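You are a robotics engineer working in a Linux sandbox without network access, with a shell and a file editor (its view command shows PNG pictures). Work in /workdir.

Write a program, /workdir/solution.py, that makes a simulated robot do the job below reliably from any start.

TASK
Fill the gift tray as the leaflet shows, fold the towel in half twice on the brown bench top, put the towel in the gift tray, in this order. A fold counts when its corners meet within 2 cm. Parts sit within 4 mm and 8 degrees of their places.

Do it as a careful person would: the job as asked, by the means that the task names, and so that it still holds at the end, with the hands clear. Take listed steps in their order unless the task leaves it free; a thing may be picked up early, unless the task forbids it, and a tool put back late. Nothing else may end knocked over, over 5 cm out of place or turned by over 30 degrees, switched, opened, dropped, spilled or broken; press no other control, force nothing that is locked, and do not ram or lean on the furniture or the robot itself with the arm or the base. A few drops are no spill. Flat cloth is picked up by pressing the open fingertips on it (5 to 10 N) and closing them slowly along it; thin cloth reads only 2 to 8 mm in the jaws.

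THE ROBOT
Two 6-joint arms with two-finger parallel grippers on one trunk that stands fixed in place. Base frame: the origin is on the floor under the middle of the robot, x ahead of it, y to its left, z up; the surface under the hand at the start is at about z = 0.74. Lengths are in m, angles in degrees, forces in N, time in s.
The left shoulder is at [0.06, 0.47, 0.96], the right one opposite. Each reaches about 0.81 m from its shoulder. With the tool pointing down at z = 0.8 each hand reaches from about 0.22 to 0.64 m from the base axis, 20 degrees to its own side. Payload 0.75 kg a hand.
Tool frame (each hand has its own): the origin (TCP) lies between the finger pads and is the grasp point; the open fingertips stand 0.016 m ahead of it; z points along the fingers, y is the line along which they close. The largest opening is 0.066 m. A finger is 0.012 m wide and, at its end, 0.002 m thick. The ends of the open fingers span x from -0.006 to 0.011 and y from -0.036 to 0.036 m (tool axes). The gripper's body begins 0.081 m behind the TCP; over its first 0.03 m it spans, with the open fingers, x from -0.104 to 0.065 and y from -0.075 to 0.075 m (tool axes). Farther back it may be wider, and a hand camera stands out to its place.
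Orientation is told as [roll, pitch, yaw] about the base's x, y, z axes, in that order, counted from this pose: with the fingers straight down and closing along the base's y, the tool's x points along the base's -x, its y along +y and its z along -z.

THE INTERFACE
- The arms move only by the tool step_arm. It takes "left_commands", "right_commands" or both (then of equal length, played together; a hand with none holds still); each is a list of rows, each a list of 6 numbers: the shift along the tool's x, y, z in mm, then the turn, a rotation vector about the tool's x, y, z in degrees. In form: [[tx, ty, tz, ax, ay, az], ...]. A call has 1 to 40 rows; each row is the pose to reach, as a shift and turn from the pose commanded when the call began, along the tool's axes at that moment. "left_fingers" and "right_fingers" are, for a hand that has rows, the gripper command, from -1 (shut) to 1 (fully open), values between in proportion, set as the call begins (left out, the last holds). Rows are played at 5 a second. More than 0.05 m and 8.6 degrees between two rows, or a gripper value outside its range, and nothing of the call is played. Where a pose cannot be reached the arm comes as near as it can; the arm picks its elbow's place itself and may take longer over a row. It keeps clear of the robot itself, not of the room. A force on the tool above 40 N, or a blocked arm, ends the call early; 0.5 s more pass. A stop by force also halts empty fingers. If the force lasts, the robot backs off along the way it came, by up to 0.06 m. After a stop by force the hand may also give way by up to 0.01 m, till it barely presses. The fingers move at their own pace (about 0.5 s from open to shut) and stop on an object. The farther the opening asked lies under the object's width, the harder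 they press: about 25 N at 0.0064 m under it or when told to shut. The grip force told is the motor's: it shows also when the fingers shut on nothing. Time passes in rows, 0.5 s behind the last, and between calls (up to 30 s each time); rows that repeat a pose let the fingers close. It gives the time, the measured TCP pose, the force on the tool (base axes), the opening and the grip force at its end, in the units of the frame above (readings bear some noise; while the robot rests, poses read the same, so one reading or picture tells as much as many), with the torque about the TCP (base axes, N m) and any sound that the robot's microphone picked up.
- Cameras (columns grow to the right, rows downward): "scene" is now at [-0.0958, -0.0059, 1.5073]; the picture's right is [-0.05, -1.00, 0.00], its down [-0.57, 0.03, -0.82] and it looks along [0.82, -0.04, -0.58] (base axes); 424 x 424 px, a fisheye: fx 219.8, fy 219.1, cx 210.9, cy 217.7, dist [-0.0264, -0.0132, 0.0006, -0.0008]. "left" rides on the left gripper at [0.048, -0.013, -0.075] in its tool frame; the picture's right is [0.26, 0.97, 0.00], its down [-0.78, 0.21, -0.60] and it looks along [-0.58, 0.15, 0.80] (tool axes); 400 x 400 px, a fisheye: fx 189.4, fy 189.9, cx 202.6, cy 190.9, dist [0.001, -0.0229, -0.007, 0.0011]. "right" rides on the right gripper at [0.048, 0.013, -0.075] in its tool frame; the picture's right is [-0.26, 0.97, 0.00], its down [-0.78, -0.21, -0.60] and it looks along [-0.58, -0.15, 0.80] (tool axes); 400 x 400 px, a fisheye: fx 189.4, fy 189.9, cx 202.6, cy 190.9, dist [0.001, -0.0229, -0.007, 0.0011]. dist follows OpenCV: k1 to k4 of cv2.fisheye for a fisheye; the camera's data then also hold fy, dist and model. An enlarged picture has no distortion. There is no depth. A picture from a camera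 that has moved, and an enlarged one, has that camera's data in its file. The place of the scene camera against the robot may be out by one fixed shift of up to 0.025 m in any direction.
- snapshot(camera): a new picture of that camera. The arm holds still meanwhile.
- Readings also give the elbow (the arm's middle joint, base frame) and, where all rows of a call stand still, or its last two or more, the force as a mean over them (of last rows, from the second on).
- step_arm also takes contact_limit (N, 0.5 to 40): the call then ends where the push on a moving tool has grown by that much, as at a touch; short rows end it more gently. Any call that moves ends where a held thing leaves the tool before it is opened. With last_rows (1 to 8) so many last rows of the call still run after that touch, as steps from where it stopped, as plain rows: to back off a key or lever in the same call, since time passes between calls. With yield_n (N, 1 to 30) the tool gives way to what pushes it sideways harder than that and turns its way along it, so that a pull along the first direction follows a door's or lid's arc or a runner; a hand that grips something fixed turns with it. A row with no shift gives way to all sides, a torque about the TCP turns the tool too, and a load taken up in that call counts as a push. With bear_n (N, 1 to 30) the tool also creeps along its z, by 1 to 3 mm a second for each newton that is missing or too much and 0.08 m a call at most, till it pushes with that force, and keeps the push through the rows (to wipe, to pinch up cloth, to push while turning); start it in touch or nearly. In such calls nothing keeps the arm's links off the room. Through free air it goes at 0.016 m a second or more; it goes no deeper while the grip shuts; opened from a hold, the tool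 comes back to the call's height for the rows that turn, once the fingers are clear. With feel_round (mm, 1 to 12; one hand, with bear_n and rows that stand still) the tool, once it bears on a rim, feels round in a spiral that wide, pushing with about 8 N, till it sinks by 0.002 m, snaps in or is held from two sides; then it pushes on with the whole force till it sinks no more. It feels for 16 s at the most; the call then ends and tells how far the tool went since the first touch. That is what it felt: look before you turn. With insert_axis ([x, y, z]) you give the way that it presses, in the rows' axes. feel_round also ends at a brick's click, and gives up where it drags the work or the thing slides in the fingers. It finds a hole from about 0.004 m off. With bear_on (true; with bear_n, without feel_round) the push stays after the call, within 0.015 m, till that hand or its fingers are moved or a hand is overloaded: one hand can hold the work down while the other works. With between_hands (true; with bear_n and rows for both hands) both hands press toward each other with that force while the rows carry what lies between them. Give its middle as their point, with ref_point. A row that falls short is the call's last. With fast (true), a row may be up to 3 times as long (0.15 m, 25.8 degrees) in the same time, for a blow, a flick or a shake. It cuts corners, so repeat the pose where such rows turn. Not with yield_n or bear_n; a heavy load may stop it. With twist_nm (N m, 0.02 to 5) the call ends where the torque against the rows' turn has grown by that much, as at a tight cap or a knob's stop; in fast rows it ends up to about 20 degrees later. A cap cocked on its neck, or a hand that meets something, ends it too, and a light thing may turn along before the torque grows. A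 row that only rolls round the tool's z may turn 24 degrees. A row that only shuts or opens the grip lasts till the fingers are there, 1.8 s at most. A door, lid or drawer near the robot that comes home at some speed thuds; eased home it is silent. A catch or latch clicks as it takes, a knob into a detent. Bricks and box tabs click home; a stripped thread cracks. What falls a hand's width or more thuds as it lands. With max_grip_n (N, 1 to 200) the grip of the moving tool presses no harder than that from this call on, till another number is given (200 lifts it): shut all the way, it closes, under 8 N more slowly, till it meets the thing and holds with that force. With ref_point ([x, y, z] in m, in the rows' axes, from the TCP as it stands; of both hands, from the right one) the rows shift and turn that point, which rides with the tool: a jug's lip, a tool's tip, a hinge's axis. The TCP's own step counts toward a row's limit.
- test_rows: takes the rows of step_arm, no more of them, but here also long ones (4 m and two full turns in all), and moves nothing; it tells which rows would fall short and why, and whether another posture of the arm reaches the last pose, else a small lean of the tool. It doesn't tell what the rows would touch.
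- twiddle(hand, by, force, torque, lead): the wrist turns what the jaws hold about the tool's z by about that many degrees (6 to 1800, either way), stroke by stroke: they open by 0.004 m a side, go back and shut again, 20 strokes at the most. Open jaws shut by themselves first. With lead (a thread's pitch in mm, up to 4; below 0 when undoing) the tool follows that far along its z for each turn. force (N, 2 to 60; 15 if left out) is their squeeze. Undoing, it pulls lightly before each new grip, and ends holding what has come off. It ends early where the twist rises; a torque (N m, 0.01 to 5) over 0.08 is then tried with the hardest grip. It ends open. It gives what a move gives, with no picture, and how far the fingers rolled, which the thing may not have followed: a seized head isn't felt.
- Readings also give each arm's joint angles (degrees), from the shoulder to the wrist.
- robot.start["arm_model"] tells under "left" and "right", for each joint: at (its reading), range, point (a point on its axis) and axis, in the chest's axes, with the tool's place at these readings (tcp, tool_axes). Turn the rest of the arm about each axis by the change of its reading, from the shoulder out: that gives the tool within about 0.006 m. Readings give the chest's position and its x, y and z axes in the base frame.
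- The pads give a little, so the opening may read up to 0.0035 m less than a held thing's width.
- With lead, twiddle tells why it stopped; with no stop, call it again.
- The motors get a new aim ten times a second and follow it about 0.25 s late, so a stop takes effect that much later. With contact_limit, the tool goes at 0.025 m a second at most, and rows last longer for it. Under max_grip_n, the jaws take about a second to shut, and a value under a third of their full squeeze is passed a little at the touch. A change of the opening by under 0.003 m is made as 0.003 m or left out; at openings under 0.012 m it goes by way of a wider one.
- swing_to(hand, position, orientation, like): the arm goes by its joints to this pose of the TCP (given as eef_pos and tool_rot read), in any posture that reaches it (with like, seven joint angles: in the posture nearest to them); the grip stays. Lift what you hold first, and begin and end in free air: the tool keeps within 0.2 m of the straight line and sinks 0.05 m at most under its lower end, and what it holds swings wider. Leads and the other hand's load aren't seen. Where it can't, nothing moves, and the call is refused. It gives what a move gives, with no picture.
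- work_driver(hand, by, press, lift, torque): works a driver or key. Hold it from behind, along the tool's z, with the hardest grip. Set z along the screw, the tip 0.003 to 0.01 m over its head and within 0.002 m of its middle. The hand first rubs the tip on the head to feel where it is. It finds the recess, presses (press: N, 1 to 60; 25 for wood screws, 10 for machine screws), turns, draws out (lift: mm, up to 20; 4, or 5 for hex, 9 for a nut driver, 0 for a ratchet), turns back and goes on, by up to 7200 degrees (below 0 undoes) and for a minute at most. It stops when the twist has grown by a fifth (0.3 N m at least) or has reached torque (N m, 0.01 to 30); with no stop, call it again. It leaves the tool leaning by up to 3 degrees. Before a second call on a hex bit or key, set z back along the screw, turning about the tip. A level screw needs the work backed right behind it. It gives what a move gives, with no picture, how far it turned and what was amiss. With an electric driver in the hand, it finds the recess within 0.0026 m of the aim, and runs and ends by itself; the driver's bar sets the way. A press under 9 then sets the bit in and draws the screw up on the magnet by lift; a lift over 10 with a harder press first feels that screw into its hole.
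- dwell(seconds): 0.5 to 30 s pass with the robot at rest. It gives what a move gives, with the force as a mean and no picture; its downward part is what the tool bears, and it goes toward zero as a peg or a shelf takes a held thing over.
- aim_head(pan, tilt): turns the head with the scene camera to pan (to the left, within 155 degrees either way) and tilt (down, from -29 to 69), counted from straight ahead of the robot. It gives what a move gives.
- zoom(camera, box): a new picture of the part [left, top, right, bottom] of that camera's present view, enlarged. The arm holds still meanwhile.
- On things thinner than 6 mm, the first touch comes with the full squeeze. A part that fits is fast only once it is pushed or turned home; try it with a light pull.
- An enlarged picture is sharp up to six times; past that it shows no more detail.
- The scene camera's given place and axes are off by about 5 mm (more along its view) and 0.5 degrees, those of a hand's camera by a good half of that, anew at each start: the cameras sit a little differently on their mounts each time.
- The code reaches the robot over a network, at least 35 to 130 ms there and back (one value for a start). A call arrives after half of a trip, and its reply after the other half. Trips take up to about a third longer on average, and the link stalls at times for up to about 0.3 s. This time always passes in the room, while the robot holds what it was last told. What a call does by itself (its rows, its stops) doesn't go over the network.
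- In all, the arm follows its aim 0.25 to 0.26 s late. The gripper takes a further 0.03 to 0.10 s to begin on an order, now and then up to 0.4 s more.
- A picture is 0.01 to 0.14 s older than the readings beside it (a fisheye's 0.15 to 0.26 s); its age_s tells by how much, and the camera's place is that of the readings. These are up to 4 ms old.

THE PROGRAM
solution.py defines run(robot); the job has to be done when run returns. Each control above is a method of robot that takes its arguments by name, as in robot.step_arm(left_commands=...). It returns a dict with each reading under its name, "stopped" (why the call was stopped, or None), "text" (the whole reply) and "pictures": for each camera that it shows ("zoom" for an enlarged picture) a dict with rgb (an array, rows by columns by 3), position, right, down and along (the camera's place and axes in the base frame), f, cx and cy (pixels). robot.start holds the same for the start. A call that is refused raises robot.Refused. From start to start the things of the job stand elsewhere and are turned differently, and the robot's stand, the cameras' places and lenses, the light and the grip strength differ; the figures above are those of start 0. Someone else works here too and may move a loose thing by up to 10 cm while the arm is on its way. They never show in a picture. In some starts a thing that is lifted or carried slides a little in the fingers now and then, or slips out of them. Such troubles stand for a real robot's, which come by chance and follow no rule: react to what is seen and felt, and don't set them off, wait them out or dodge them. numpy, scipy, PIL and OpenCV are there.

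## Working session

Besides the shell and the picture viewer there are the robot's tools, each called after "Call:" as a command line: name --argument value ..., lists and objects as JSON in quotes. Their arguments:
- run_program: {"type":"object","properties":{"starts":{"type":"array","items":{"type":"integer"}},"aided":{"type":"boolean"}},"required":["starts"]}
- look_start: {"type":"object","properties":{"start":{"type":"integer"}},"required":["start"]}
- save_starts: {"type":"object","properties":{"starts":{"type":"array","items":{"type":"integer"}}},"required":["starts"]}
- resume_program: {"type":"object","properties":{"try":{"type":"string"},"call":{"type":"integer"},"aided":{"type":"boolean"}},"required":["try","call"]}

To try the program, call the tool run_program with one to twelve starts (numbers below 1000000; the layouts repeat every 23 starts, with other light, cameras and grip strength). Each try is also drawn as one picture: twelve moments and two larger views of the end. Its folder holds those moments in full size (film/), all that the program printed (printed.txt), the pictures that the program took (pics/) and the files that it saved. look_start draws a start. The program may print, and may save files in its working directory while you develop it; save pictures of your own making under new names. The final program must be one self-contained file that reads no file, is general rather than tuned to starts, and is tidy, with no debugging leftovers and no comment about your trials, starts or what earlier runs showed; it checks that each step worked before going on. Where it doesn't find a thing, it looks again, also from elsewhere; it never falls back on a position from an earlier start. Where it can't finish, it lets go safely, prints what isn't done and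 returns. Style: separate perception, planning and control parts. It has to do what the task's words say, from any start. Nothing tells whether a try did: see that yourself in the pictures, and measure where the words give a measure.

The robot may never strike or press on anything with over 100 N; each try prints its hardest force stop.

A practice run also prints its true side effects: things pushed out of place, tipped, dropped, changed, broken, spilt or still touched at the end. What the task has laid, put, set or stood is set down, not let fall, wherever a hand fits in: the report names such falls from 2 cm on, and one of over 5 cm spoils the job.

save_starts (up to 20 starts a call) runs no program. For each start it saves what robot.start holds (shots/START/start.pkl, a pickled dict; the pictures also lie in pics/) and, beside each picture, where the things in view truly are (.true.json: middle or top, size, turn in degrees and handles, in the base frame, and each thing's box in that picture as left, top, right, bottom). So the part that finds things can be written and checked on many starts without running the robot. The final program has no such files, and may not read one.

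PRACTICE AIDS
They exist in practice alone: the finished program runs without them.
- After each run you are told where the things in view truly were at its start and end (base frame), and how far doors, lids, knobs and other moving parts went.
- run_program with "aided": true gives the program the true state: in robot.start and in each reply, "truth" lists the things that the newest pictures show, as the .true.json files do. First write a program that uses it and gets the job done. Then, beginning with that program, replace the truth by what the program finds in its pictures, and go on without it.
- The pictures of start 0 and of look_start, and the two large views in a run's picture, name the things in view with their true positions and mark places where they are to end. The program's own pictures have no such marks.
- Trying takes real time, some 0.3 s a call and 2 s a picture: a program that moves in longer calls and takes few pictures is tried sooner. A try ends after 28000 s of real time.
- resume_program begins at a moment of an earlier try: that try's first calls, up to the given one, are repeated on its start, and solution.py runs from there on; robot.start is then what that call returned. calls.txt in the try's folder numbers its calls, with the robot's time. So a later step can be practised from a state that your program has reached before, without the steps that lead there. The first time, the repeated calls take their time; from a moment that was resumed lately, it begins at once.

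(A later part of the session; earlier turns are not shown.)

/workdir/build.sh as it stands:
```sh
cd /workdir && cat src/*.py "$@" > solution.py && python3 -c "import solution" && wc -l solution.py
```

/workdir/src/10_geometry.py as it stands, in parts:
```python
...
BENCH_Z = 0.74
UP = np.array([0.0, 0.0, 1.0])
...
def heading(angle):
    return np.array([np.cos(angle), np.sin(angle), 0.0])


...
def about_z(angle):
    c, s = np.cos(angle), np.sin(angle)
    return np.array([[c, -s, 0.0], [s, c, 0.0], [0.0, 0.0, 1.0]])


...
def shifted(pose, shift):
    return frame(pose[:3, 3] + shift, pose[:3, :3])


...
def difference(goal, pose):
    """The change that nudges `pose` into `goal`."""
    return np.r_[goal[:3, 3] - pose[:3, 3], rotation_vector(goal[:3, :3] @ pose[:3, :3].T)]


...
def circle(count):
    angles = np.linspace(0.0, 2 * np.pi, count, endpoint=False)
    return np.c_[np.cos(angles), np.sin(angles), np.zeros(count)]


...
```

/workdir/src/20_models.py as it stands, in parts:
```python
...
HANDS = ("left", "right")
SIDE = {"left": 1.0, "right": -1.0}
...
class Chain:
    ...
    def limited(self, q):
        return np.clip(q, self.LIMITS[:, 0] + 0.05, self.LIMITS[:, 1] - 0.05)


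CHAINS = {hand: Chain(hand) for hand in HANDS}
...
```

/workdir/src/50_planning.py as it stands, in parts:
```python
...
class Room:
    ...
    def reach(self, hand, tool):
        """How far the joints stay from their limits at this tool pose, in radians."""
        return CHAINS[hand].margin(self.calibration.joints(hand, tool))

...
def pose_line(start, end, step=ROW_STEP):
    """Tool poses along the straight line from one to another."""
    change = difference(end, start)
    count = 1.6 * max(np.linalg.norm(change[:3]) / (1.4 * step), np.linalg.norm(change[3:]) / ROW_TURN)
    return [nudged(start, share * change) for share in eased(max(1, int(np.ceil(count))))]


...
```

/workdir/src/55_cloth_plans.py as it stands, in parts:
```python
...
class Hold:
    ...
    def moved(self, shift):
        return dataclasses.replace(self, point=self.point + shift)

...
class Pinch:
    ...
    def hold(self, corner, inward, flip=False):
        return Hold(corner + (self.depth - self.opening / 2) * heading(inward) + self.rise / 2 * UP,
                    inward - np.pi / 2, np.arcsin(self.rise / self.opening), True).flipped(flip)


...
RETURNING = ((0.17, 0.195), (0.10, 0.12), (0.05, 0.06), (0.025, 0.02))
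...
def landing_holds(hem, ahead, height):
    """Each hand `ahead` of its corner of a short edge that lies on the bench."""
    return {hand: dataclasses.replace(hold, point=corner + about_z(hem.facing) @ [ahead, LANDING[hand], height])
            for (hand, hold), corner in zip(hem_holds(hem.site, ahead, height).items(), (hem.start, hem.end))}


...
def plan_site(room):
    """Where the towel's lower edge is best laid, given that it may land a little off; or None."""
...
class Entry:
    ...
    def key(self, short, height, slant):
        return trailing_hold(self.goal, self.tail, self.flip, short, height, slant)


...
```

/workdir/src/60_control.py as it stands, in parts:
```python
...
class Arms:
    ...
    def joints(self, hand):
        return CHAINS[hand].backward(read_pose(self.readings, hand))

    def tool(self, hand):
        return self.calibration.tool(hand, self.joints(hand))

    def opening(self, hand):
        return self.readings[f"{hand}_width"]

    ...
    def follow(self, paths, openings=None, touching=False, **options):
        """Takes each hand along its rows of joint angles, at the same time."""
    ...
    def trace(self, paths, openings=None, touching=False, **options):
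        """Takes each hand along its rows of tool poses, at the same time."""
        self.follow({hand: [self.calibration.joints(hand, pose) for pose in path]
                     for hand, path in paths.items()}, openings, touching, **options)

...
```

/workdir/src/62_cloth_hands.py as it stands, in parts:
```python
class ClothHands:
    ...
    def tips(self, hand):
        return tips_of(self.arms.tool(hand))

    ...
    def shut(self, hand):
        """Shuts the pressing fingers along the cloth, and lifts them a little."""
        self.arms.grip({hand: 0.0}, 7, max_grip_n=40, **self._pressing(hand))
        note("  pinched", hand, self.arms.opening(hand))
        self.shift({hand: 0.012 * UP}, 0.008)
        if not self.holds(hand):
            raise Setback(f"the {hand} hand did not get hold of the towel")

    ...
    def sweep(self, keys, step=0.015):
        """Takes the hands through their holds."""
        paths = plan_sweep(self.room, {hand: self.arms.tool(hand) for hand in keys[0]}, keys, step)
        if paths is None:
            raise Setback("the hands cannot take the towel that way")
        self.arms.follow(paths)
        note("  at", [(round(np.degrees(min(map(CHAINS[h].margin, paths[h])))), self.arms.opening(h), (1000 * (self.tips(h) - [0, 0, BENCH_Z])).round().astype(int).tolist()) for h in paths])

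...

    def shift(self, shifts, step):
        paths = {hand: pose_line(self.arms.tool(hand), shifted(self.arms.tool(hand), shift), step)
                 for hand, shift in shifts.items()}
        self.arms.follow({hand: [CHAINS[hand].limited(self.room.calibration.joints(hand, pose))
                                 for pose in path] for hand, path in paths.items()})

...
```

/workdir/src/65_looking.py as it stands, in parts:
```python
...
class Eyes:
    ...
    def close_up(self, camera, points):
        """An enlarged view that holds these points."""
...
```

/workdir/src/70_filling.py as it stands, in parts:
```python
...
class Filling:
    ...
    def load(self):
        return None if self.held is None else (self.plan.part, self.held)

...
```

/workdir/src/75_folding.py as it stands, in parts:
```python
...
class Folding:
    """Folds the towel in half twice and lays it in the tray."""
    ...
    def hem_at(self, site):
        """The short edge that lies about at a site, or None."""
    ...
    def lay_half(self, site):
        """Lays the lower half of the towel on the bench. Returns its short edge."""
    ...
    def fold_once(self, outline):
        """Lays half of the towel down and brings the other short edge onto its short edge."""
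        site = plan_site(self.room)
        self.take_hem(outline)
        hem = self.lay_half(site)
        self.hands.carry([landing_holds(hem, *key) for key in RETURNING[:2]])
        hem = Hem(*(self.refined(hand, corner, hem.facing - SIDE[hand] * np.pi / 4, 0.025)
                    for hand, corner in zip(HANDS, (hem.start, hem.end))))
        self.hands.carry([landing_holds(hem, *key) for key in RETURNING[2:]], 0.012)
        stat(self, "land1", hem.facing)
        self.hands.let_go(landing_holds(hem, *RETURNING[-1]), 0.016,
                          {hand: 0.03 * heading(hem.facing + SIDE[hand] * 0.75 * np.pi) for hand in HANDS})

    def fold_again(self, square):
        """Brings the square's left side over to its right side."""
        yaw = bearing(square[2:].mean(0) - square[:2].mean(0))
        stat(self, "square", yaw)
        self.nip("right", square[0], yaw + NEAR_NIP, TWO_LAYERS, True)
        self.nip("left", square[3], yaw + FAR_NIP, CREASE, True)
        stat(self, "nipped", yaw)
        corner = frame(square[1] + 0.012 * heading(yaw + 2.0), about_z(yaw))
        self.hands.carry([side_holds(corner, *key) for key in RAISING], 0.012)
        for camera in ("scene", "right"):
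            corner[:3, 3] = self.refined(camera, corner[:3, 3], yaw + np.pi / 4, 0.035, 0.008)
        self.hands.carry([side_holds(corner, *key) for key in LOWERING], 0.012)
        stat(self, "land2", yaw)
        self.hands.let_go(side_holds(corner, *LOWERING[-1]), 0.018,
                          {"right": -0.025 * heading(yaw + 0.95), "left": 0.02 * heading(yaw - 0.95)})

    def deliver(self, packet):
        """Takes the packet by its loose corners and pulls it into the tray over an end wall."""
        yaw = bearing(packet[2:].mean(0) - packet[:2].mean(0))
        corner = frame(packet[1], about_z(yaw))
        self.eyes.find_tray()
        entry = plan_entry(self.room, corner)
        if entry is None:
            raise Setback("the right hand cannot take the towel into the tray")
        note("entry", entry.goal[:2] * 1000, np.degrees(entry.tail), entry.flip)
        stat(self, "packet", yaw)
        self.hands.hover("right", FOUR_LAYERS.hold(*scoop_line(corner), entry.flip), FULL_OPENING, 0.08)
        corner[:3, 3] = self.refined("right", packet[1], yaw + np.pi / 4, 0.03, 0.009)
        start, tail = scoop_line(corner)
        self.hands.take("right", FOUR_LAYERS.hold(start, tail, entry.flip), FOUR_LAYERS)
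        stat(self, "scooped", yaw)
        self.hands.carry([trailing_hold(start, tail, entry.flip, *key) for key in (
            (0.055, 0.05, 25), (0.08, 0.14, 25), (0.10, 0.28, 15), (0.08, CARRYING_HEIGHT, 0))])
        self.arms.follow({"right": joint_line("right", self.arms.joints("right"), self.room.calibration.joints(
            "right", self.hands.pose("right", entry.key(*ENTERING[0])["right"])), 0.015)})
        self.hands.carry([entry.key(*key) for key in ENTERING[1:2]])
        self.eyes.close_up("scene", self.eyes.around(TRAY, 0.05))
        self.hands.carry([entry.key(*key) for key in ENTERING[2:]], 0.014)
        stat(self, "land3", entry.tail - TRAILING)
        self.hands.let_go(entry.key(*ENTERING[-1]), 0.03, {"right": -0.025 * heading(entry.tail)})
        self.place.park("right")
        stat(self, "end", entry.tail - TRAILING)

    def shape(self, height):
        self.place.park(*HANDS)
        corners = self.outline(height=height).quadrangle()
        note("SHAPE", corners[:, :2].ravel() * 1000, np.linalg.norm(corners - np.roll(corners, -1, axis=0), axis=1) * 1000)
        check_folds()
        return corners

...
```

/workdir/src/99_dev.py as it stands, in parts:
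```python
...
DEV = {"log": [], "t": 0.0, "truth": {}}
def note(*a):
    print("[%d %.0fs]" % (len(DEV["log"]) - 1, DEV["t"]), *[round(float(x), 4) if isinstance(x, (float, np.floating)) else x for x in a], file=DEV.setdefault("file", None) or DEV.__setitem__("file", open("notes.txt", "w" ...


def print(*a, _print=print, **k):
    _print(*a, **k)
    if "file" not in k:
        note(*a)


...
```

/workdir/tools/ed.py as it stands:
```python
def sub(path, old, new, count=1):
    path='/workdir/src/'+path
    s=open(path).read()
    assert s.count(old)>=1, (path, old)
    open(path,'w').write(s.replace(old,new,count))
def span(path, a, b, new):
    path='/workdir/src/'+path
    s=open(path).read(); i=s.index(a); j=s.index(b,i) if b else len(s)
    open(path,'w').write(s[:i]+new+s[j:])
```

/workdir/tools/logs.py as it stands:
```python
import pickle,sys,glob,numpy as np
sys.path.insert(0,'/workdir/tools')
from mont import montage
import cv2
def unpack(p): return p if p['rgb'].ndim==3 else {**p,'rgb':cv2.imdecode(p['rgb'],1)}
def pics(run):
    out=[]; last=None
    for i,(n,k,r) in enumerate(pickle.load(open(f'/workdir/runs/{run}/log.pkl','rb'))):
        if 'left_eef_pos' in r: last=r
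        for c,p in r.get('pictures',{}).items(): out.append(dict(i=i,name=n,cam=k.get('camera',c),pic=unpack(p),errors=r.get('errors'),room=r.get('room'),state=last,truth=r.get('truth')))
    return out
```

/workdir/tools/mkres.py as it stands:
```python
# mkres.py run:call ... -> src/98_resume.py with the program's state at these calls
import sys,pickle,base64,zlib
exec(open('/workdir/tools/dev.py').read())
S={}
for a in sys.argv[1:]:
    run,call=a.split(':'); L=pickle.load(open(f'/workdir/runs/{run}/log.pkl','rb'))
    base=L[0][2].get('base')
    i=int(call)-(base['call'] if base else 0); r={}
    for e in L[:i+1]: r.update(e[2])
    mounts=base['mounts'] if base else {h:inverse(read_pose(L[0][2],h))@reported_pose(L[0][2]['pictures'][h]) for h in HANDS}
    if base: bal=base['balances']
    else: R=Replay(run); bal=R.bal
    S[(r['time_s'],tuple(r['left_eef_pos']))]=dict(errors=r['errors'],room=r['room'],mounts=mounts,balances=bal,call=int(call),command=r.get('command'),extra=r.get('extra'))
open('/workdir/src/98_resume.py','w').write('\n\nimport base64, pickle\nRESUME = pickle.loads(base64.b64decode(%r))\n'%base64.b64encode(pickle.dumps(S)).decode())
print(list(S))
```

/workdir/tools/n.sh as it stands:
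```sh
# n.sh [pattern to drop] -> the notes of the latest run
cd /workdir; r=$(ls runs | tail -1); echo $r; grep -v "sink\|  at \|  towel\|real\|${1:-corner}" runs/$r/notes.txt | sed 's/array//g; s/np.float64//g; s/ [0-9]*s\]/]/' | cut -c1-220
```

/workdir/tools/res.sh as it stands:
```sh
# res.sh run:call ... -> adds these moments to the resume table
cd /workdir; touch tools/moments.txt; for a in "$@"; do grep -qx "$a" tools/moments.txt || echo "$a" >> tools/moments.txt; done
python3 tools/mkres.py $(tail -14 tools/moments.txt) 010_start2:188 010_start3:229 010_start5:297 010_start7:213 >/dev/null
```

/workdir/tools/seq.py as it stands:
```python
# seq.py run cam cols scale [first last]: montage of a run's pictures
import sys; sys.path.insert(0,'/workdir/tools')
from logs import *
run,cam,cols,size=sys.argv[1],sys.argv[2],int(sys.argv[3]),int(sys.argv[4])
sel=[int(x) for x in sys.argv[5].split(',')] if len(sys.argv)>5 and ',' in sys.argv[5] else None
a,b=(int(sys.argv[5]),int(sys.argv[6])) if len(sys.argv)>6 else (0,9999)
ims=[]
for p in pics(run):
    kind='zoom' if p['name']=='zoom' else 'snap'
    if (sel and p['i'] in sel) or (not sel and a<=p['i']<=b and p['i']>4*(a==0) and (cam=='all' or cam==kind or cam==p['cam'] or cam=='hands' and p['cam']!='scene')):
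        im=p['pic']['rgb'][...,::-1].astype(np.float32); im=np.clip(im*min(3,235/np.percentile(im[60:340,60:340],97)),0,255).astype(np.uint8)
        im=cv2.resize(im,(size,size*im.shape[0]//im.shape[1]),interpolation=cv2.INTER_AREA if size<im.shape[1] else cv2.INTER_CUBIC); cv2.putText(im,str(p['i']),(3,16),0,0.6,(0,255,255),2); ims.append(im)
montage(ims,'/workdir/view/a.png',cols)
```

View /workdir/view/a.png

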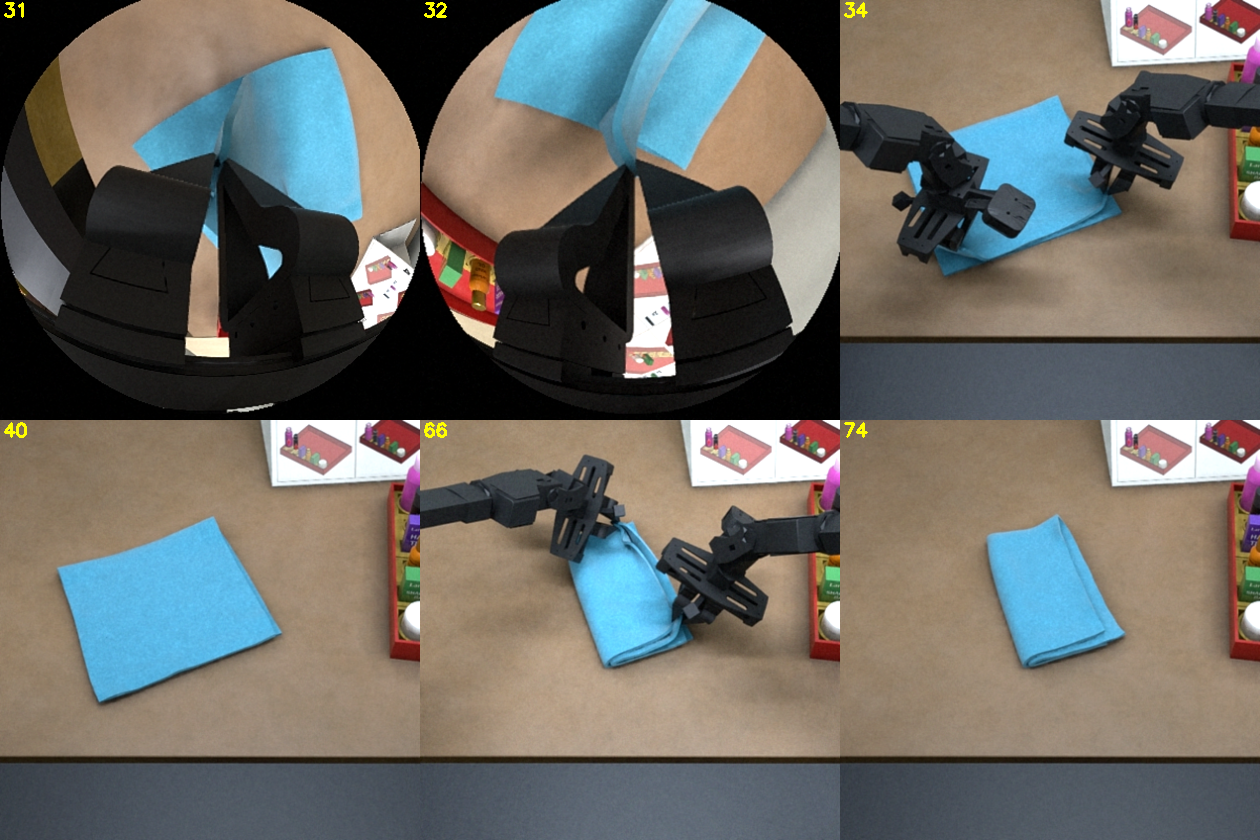

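```bash
cd /workdir; sh tools/res.sh 064_start5:331 057_start2:237; cat > exp/ylib.py <<'EOF'

rad = np.radians
def C():
    return np.array(DEV["truth"]["towel"]["own_corners"])
def mm(v):
    return (np.asarray(v) * 1000).round().astype(int).tolist()
def here(f, hand):
    """the hold that the hand has now"""
    return f.arms.tool(hand)
def both(f, tag, yaw):
    for h in HANDS:
        p = DEV.setdefault("spot" + h, f.hands.tips(h))
        f.eyes.close_up("scene", p + 0.03 * circle(4))
    c = C() - [0, 0, BENCH_Z]
    if "order" not in DEV:
        local = c @ about_z(yaw)
        left, right = np.argsort(-local[:, 1]).reshape(2, 2)
        left, right = left[np.argsort(c[left, 2])], right[np.argsort(c[right, 2])]
        DEV["order"] = [left[0], right[0], right[1], left[1]]
        DEV["o"] = c[right[0]] * [1, 1, 0]
    c = (c[DEV["order"]] - DEV["o"]) @ about_z(yaw)
    note(tag, "c1", mm(c[0]), "c2", mm(c[1]), "c4", mm(c[3]), "c3", mm(c[2]), "tips", [mm((f.hands.tips(h) - DEV["o"] - BENCH_Z * UP) @ about_z(yaw)) for h in HANDS], [f.arms.opening(h) for h in HANDS])
def move(f, shifts, openings=None, step=0.005, rows=0, **options):
    paths = {h: pose_line(f.arms.tool(h), shifted(f.arms.tool(h), s), step) for h, s in shifts.items()}
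    f.arms.trace({h: p + p[-1:] * rows for h, p in paths.items()}, openings, **options)
EOF
cat > exp/y1.py <<'EOF'

def experiment(place):
    f = Folding(place)
    yaw = rad(23.5)
    out = {h: heading(yaw + SIDE[h] * 0.75 * np.pi) for h in HANDS}
    both(f, "start", yaw)
    for a, b in ((0.003, 0.016), (0.016, 0.03), (0.03, 0.046)):
        move(f, {h: (b - a) / 2 * out[h] for h in HANDS}, dict.fromkeys(HANDS, b), rows=2)
        both(f, "open", yaw)
    move(f, dict.fromkeys(HANDS, 0.02 * UP))
    both(f, "up", yaw)
    move(f, dict.fromkeys(HANDS, 0.06 * UP), step=0.015)
    both(f, "off", yaw)
EOF
sh build.sh exp/ylib.py exp/y1.py
```

```text
2761 solution.py
```

Call:
resume_program --try "064_start5" --call 331 --aided true

```text
start 5: the program ran to its end; ended at 589 s after 21 calls; force stops 0; side effects: none; picture: runs/065_start5/film.png
truly, at the start (base frame, m): gift tray middle [0.513, -0.36, 0.76], turned -97.0 degrees; hair mask jar middle [0.302, -0.076, 0.765], turned 32.0 degrees; shampoo bar box middle [0.615, -0.071, 0.775], turned 171.0 degrees; hair oil bottle middle [0.308, 0.063, 0.785], turned -99.0 degrees; hair tie box middle [0.566, -0.183, 0.78], turned 177.0 degrees; hair mist bottle middle [0.558, -0.02, 0.789], turned -61.0 degrees; conditioner bottle middle [0.439, -0.046, 0.799], turned -15.0 degrees; towel middle [0.461, 0.293, 0.759], its own corners [[0.336, 0.363, 0.743], [0.461, 0.31, 0.743], [0.623, 0.232, 0.743], [0.39, 0.14, 0.743]], 35% lying open; brown bench top top [0.605, 0.02, 0.74], turned -90.0 degrees; gift tray top [0.509, -0.392, 0.744], turned -97.0 degrees
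truly, at the end (base frame, m): gift tray middle [0.516, -0.358, 0.76], turned -97.0 degrees; hair mask jar middle [0.408, -0.254, 0.769], turned 24.0 degrees; shampoo bar box middle [0.462, -0.262, 0.779], turned 83.0 degrees; hair oil bottle middle [0.511, -0.268, 0.789], turned -165.0 degrees; hair tie box middle [0.558, -0.275, 0.784], turned -98.0 degrees; hair mist bottle middle [0.603, -0.279, 0.793], turned -68.0 degrees; conditioner bottle middle [0.654, -0.286, 0.803], turned -52.0 degrees; towel middle [0.471, 0.098, 0.746], its own corners [[0.312, 0.168, 0.743], [0.414, -0.067, 0.743], [0.433, -0.064, 0.753], [0.313, 0.158, 0.748]], 51% lying open; brown bench top top [0.605, 0.02, 0.74], turned -90.0 degrees; gift tray top [0.512, -0.39, 0.744], turned -97.0 degrees; gift set leaflet middle [0.834, -0.263, 0.873], turned -85.0 degrees
```

```bash
cd /workdir; sh tools/n.sh; python3 tools/seq.py $(ls runs | tail -1) zoom 4 300
```

```text
065_start5
[6] start c1 [0, 255, 3] c2 [0, 0, 3] c4 [22, 232, 25] c3 [31, 8, 23] tips [[26, 235, 19], [31, 9, 20]] [0.0028, 0.0025]
[9] open c1 [0, 255, 3] c2 [0, -1, 3] c4 [10, 240, 23] c3 [21, -5, 21] tips [[19, 241, 14], [27, -2, 14]] [0.016, 0.0165]
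[12] open c1 [0, 255, 3] c2 [0, -1, 3] c4 [-3, 246, 8] c3 [19, -6, 10] tips [[12, 248, 13], [25, -11, 13]] [0.03, 0.0305]
[15] open c1 [0, 255, 3] c2 [0, -1, 3] c4 [-3, 246, 7] c3 [20, -5, 12] tips [[4, 254, 12], [22, -22, 13]] [0.0459, 0.0465]
[18] up c1 [0, 255, 3] c2 [0, -1, 3] c4 [-3, 246, 8] c3 [18, -6, 13] tips [[4, 252, 31], [22, -24, 32]] [0.0459, 0.0465]
[21] off c1 [0, 255, 3] c2 [0, -1, 3] c4 [-3, 246, 8] c3 [18, -6, 13] tips [[4, 253, 89], [22, -27, 91]] [0.0459, 0.0465]
```

View /workdir/view/a.png

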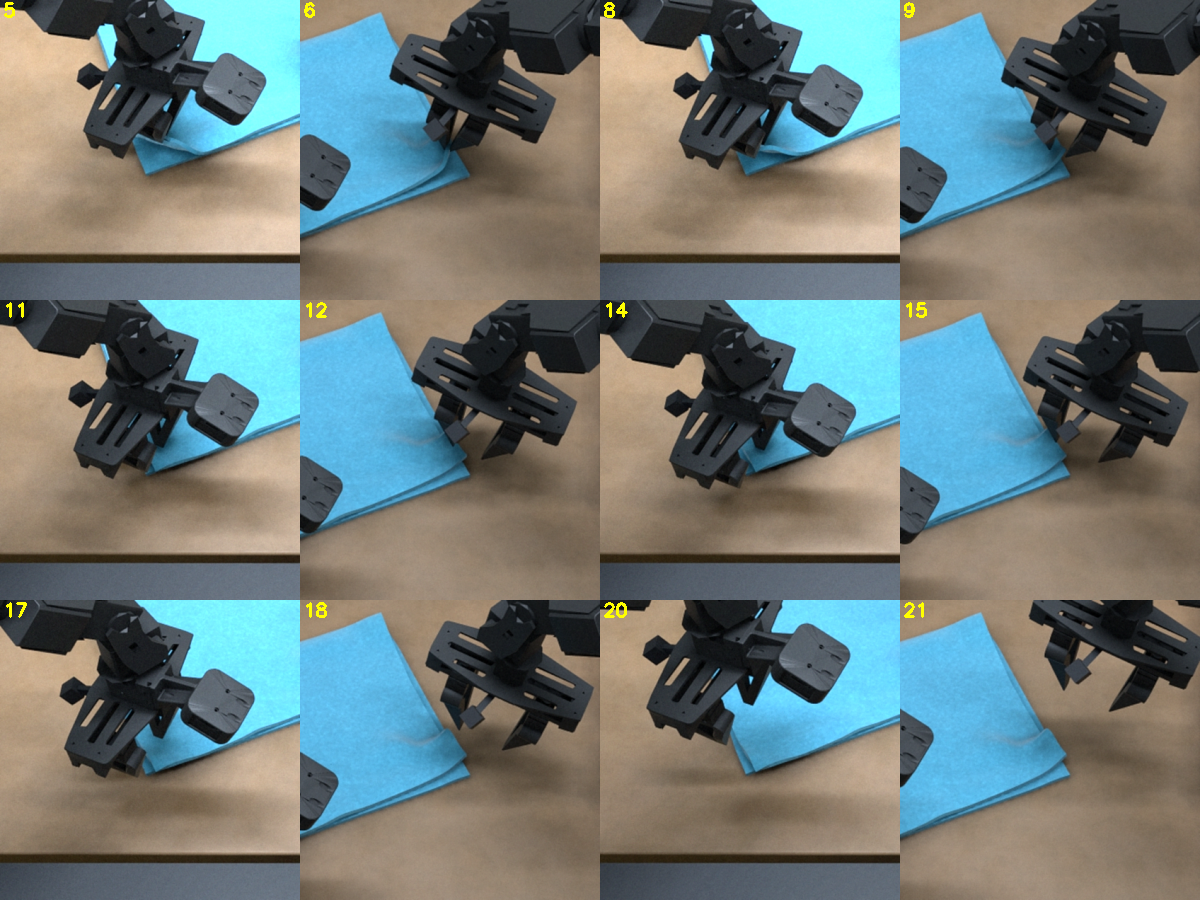

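```bash
cd /workdir; cat > /tmp/e.py <<'EOF'
exec(open('/workdir/tools/ed.py').read())
F='62_cloth_hands.py'
span(F,'    def shift(self',None,'''    def glide(self, poses, step, openings=None):
        """Takes the hands straight to tool poses, or as near as they reach."""
        self.arms.follow({hand: [CHAINS[hand].limited(self.room.calibration.joints(hand, each))
                                 for each in pose_line(self.arms.tool(hand), pose, step)]
                          for hand, pose in poses.items()}, openings)

    def let_go(self, key, outward, openings):
        """Opens the hands by steps, their inner fingers staying put, so that the corners fall outward.

        `outward` gives for each hand the bearing from its inner finger to its outer one.
        """
        poses = {hand: self.pose(hand, hold) for hand, hold in key.items()}
        shut = {hand: self.arms.opening(hand) for hand in key}
        for opening in openings:
            shifts = {hand: (opening - shut[hand]) / 2 * heading(outward[hand]) for hand in key}
            self.glide({hand: shifted(poses[hand], shifts[hand]) for hand in key}, 0.004,
                       dict.fromkeys(key, opening))
            note("  open", [(1000 * difference(self.arms.tool(h), shifted(poses[h], shifts[h])))[:3] for h in key])
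        self.sweep([{hand: hold.moved(shifts[hand] + lift * UP) for hand, hold in key.items()}
                    for lift in (0.025, 0.09)], 0.012)
''')
sub(F,'self.shift({hand: 0.012 * UP}, 0.008)','self.glide({hand: shifted(self.arms.tool(hand), 0.012 * UP)}, 0.008)')
F='75_folding.py'
sub(F,'''        hem = self.lay_half(site)
''','''        self.bring_back(self.lay_half(site))

    def bring_back(self, hem):
        """Lays the short edge that the hands hold onto the one that lies on the bench."""
''')
sub(F,'''landing_holds(hem, *RETURNING[-1]), 0.016,
                          {hand: 0.03 * heading(hem.facing + SIDE[hand] * 0.75 * np.pi) for hand in HANDS})''','''landing_holds(hem, *RETURNING[-1]),
                          {hand: hem.facing + SIDE[hand] * 0.75 * np.pi for hand in HANDS}, (0.016, 0.032))''')
sub(F,'''LOWERING[-1]), 0.018,
                          {"right": -0.025 * heading(yaw + 0.95), "left": 0.02 * heading(yaw - 0.95)})''','''LOWERING[-1]),
                          {"right": yaw - np.radians(130), "left": yaw - np.radians(50)}, (0.018, 0.032))''')
sub(F,'0.03, {"right": -0.025 * heading(entry.tail)})','{"right": entry.tail + np.pi}, (0.022, 0.034))')
EOF
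python3 /tmp/e.py; sh tools/res.sh 064_start5:325 054_start2:217; cat > exp/y2.py <<'EOF'

def experiment(place):
    f = Folding(place)
    f.bring_back(f.hem_at(plan_site(f.room)))
    f.fold_again(f.shape(0.008))
    f.deliver(f.shape(0.012))
EOF
sh build.sh exp/y2.py
```

```text
2741 solution.py
```

Call:
resume_program --try "064_start5" --call 325 --aided true

```text
start 5: the program ran to its end; ended at 571 s after 6 calls; force stops 0; side effects: hair towel is still touched; picture: runs/066_start5/film.png
truly, at the start (base frame, m): gift tray middle [0.513, -0.36, 0.76], turned -97.0 degrees; hair mask jar middle [0.302, -0.076, 0.765], turned 32.0 degrees; shampoo bar box middle [0.615, -0.071, 0.775], turned 171.0 degrees; hair oil bottle middle [0.308, 0.063, 0.785], turned -99.0 degrees; hair tie box middle [0.566, -0.183, 0.78], turned 177.0 degrees; hair mist bottle middle [0.558, -0.02, 0.789], turned -61.0 degrees; conditioner bottle middle [0.439, -0.046, 0.799], turned -15.0 degrees; towel middle [0.461, 0.293, 0.759], its own corners [[0.336, 0.363, 0.743], [0.461, 0.31, 0.743], [0.623, 0.232, 0.743], [0.39, 0.14, 0.743]], 35% lying open; brown bench top top [0.605, 0.02, 0.74], turned -90.0 degrees; gift tray top [0.509, -0.392, 0.744], turned -97.0 degrees
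truly, at the end (base frame, m): gift tray middle [0.516, -0.358, 0.76], turned -97.0 degrees; hair mask jar middle [0.408, -0.254, 0.769], turned 24.0 degrees; shampoo bar box middle [0.462, -0.262, 0.779], turned 83.0 degrees; hair oil bottle middle [0.511, -0.268, 0.789], turned -165.0 degrees; hair tie box middle [0.558, -0.275, 0.784], turned -98.0 degrees; conditioner bottle middle [0.654, -0.286, 0.803], turned -52.0 degrees; towel middle [0.544, 0.117, 0.802], its own corners [[0.314, 0.171, 0.743], [0.415, -0.066, 0.743], [0.658, 0.032, 0.983], [0.566, 0.229, 0.941]], 58% lying open; brown bench top top [0.605, 0.02, 0.74], turned -90.0 degrees; gift set leaflet middle [0.834, -0.263, 0.873], turned -85.0 degrees
Traceback (most recent call last): | line 2728, in run | line 2739, in experiment | line 2511, in bring_back | line 1940, in carry | line 1936, in sweep | line 1814, in follow | line 1809, in _play | <run_path>.Setback: the arm did not get there
```

```bash
cd /workdir; sh tools/n.sh "GAPS"
```

```text
066_start5
[5] hem [(([314.3, 171.1]), ([417.1, -64.6]), 0.257, 24)]
[6] Traceback (most recent call last): | line 2728, in run | line 2739, in experiment | line 2511, in bring_back | line 1940, in carry | line 1936, in sweep | line 1814, in follow | line 1809, in _play | <run_path>.Setba
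```

Call:
resume_program --try "054_start2" --call 217 --aided true

```text
start 2: the program ran to its end; ended at 588 s after 84 calls; force stops 0; side effects: none; picture: runs/067_start2/film.png
truly, at the start (base frame, m): gift tray middle [0.449, -0.286, 0.76], turned 91.0 degrees; hair mask jar middle [0.4, -0.053, 0.765], turned 105.0 degrees; shampoo bar box middle [0.33, -0.08, 0.775], turned -94.0 degrees; hair oil bottle middle [0.508, -0.047, 0.785], turned -54.0 degrees; hair tie box middle [0.509, 0.024, 0.78], turned 73.0 degrees; hair mist bottle middle [0.579, -0.033, 0.789], turned -60.0 degrees; conditioner bottle middle [0.283, 0.023, 0.799], turned -172.0 degrees; towel middle [0.404, 0.303, 0.757], its own corners [[0.321, 0.422, 0.743], [0.415, 0.323, 0.743], [0.549, 0.191, 0.743], [0.3, 0.17, 0.743]], 36% lying open; brown bench top top [0.605, 0.02, 0.74], turned -90.0 degrees; gift tray top [0.449, -0.253, 0.744], turned 91.0 degrees
truly, at the end (base frame, m): gift tray middle [0.451, -0.285, 0.76], turned 91.0 degrees; hair mask jar middle [0.575, -0.372, 0.769], turned 90.0 degrees; shampoo bar box middle [0.518, -0.372, 0.779], turned -89.0 degrees; hair oil bottle middle [0.47, -0.373, 0.789], turned -100.0 degrees; hair tie box middle [0.423, -0.374, 0.784], turned 91.0 degrees; hair mist bottle middle [0.378, -0.374, 0.793], turned -134.0 degrees; conditioner bottle middle [0.325, -0.375, 0.803], turned 144.0 degrees; towel middle [0.462, -0.255, 0.757], its own corners [[0.577, -0.204, 0.764], [0.583, -0.199, 0.747], [0.574, -0.191, 0.752], [0.574, -0.183, 0.757]], 28% lying open; brown bench top top [0.605, 0.02, 0.74], turned -90.0 degrees; gift tray top [0.451, -0.252, 0.744], turned 91.0 degrees; sun fluid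 box middle [0.535, -0.82, 0.789], turned -75.0 degrees; wide lock lid middle [0.45, -0.895, 0.757], turned -99.0 degrees
```

```bash
cd /workdir; sh tools/n.sh "GAPS\|corner"
```

```text
067_start2
[5] hem [(([289.6, 121.8]), ([ 393.2, -114.3]), 0.258, 24)]
[10] STAT land1 24 c2 [394, -111, 3] c1 [0, 257, 3] c3 [31, 7, 20] c4 [18, 232, 27] tips [[21, 236, 19], [29, 7, 19]] [0.0022, 0.0025] gaps [31, 31, 257, 225, 252, 232]
[11]   open [([-2.8,  0.5, -2.4]), ([ 2. , -4.7, -3.3])]
[12]   open [([-1.7, -0.3, -1.6]), ([ 2.2, -3.5, -0.8])]
[16] SHAPE [ 288.3  121.7  390.8 -125.9  622.5  -16.3  514.2  218.9] [268.  256.4 259.  246. ]
[17] STAT square 24 c2 [393, -112, 3] c1 [4, 257, 3] c3 [13, -7, 14] c4 [4, 240, 21] tips [] [0.032, 0.0324] gaps [17, 15, 257, 247, 264, 240]
[24]   pressed right -7.8557 [ 7.7 -2.   3.7] tilt 18.7024 reach 6.9283
[28]   pressed right 7.2368 [-5.4  5.9  3.6] tilt 18.7024 reach 6.9283
[32]   pressed right -0.0267 [1.4 3.6 3.5] tilt 18.7024 reach 6.9283
[36]   pinched right 0.0043
[43]   pressed left -0.8589 [-0.  -1.   0.3] tilt 5.0268 reach 20.2243
[44]   pinched left 0.0043
[46] STAT nipped 24 c2 [389, -100, 3] c1 [33, 228, 22] c3 [12, -8, 13] c4 [24, 223, 35] tips [[236, 227, 11], [34, 220, 16]] [0.0043, 0.0043] gaps [10, 14, 230, 231, 236, 224]
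[51] STAT land2 24 c2 [397, -114, 3] c1 [20, 14, 31] c3 [13, -6, 16] c4 [9, 15, 42] tips [[213, 26, 22], [14, 20, 23]] [0.004, 0.004] gaps [12, 14, 25, 21, 21, 17]
[52]   open [([-3.7, -0.8, -4.9]), ([ 5.9,  8.3, -3.1])]
[53]   open [([-2.2, -1. , -2.7]), ([ 6.8,  7.6, -0.5])]
[57] SHAPE [ 339.2  -11.2  403.1 -134.7  631.3  -35.1  575.5   92.4] [139.1 249.1 139.2 258. ]
[59] entry [ 535.4 -232.9] -165.5478 False
[60] STAT packet 24 c2 [400, -113, 3] c1 [-3, -3, 19] c3 [12, -7, 8] c4 [-5, -20, 7] tips [] [0.032, 0.032] gaps [16, 14, 4, 21, 15, 20]
[66]   pressed right -1.3863 [-1.2 -0.6 -0.1] tilt 11.8029 reach 26.771
[70]   pinched right 0.0112
[72] STAT scooped 24 c2 [418, -84, 22] c1 [-9, -10, 44] c3 [3, -13, 28] c4 [-6, -25, 33] tips [[6, 4, 16]] [0.032, 0.0097] gaps [14, 14, 14, 15, 12, 25]
[79] STAT land3 -180 c2 [543, -224, 28] c1 [7, 5, 55] c3 [6, -12, 34] c4 [3, -17, 53] tips [[2, 12, 18]] [0.032, 0.0086] gaps [22, 13, 9, 6, 17, 17]
[80]   open [([ 0.1, -2.8, -0.2])]
[81]   open [([-0.4, -0.5, -0.7])]
[84] STAT end -180 c2 [583, -199, 7] c1 [6, 5, 24] c3 [9, -8, 12] c4 [9, -16, 17] tips [] [0.032, 0.0342] gaps [21, 12, 8, 8, 13, 18]
```

```bash
cd /workdir; python3 - <<'EOF'
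import pickle,numpy as np
L=pickle.load(open('runs/066_start5/log.pkl','rb'))
print(L[-1][2]['text'][:900]); print(np.round(L[-1][1]['left_commands'][:4],1), np.round(L[-1][1]['right_commands'][:4],1), len(L[-1][1]['left_commands']))
print(L[0][2]['text'][:700])
EOF
grep "^\[4[5-9]\|^\[5[0-3]" runs/067_start2/notes.txt | sed 's/array//g; s/np.float64//g' | cut -c1-200; grep "^\[2[789]\|^\[30" runs/064_start5/notes.txt | sed 's/array//g; s/np.float64//g' | cut -c1-200
```

```text
time_s: 571.4
left_eef_pos: [0.5657, 0.2281, 0.9518]
left_tool_rot: [1.7, 1.4, -110.6]
left_force: [-19.3, 9.8, -5.3]
left_torque: [-0.31, -0.29, 0.04]
left_width: 0.0028
left_grasp_force: 32.1
left_joint angles: [26.1, 45.6, 0.0, 39.9, -1.6, 93.0, -84.6]
left_elbow: [0.2899, 0.3569, 1.1268]
right_eef_pos: [0.6478, 0.0239, 0.982]
right_tool_rot: [55.8, -30.0, -31.4]
right_force: [-7.5, -6.9, 1.1]
right_torque: [0.2, -0.15, -0.02]
right_width: 0.0025
right_grasp_force: 32.0
right_joint angles: [40.1, 64.8, 0.0, 16.6, -0.3, 37.8, 55.4]
right_elbow: [0.2872, -0.2789, 1.0339]
right hand out of reach, approached as far as the arm can: row 1 (row 1: the arm is stretched; short by 0.03 m and 1.0 degrees)
left joints allow a turn about the tool's z of: [90.0, -260.0]
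right joints allow a turn about the tool's z of: [120.0, -230.0]
chest position: [-0.0001, -0.0001, 0.96]
chest axes: [[1.0, 0.0, 
[[ 18.8  19.6  32.5   1.2   3.1   0.4]
 [ 41.5  37.8  64.4   2.7   6.    0.8]
 [ 68.1  54.1  95.3   4.4   8.7   1. ]
 [ 98.   68.3 125.    6.3  11.1   1.1]] [[-14.6  12.6  44.2  -1.7  -1.5  -0.3]
 [-28.9  21.5  88.6  -3.4  -3.1  -0.6]
 [-42.7  26.5 133.   -5.   -4.7  -0.9]
 [-55.7  27.7 177.2  -6.6  -6.4  -1.3]] 29
time_s: 569.0
left_eef_pos: [0.5357, 0.2184, 0.9836]
left_tool_rot: [2.6, -1.5, -110.4]
left_force: [-16.9, 8.0, -4.1]
left_torque: [0.04, 0.11, 0.01]
left_width: 0.0028
left_grasp_force: 32.3
left_joint angles: [27.4, 37.3, 0.0, 48.7, 1.1, 91.2, -82.9]
left_elbow: [0.263, 0.3639, 1.1621]
right_eef_pos: [0.631, 0.0137, 0.98]
right_tool_rot: [54.1, -29.5, -30.2]
right_force: [-14.2, -12.2, 0.1]
right_torque: [-0.14, 0.3, -0.02]
right_width: 0.0025
right_grasp_force: 32.1
right_joint angles: [40.3, 53.6, 0.0, 38.0, -0.2, 29.2, 55.3]
right_elbow: [0.2709, -0.291, 1.0898]
left joints allow a turn about the tool's z of: [90.0, -250.0]
right joints allow a turn about the tool's z of: [120.0, -230.
[46 492s] STAT nipped 24 c2 [389, -100, 3] c1 [33, 228, 22] c3 [12, -8, 13] c4 [24, 223, 35] tips [[236, 227, 11], [34, 220, 16]] [0.0043, 0.0043] gaps [10, 14, 230, 231, 236, 224]
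[47 499s]   at [(7, 0.004, [362, -1, 96]), (18, 0.0043, [541, 94, 95])]
[48 499s] corner scene [ 381.7 -118.1] 69 [(([331.6,   1.3]), -19, 0)]
[48 499s]    towel [[370, 3, 103], [395, -109, 3], [408, -110, 13], [365, -7, 113]]
[49 499s] corner right [ 381.7 -118.1] 69 [(([334.8,   5.8]), -10, 20)]
[49 499s]    towel [[370, 3, 103], [395, -109, 3], [408, -110, 13], [365, -7, 113]]
[50 505s]   at [(20, 0.004, [402, -90, 23]), (7, 0.004, [580, -2, 22])]
[51 505s] STAT land2 24 c2 [397, -114, 3] c1 [20, 14, 31] c3 [13, -6, 16] c4 [9, 15, 42] tips [[213, 26, 22], [14, 20, 23]] [0.004, 0.004] gaps [12, 14, 25, 21, 21, 17]
[52 507s]   open [([-3.7, -0.8, -4.9]), ([ 5.9,  8.3, -3.1])]
[53 509s]   open [([-2.2, -1. , -2.7]), ([ 6.8,  7.6, -0.5])]
[27 561s]   at [(18, 0.0028, [277, 99, 515]), (20, 0.0025, [377, -104, 513])]
[28 569s]   at [(18, 0.0028, [538, 221, 227]), (13, 0.0025, [642, 23, 232])]
[29 569s]    towel [[312, 168, 3], [415, -66, 3], [641, 21, 236], [536, 219, 233]]
[29 569s] hem [(([314.3, 171. ]), ([416.9, -64.7]), 0.257, 24)]
[29 569s] site [375.2  40. ] 26.0 cost 0.6988 0.5869
[30 574s]   at [(28, 0.0028, [411, 188, 117]), (14, 0.0025, [507, -16, 119])]
```

```bash
cd /workdir; python3 tools/seq.py 067_start2 all 3 420 46,48,49,51,60,84; grep "^\[6[1-6]" runs/064_start5/notes.txt | sed 's/array//g; s/np.float64//g' | cut -c1-200
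```

```text
[61 649s] STAT nipped 23 c2 [403, -52, 3] c1 [26, 225, 16] c3 [-5, 12, 12] c4 [26, 228, 21] tips [[230, 237, 12], [31, 226, 12]] [0.0062, 0.0042] gaps [3, 13, 226, 218, 215, 229]
[62 656s]   at [(3, 0.0042, [385, 56, 91]), (20, 0.0059, [566, 150, 92])]
[63 656s] corner scene [401.7 -58.8] 68 [(([403.6, -52.2]), 72, 6)]
[63 656s]    towel [[382, 54, 94], [405, -53, 3], [396, -44, 12], [387, 54, 97]]
[64 656s] corner right [403.6 -52.2] 68 [(([404.3, -52.6]), 72, 5)]
[64 656s]    towel [[382, 54, 95], [405, -53, 3], [396, -44, 12], [387, 54, 97]]
[65 662s]   at [(20, 0.0042, [424, -29, 20]), (10, 0.0056, [610, 63, 23])]
[66 662s] STAT land2 23 c2 [405, -54, 3] c1 [24, 17, 25] c3 [-6, 12, 11] c4 [27, 12, 27] tips [[234, 28, 23], [27, 16, 20]] [0.0056, 0.0042] gaps [6, 13, 29, 33, 30, 30]
```

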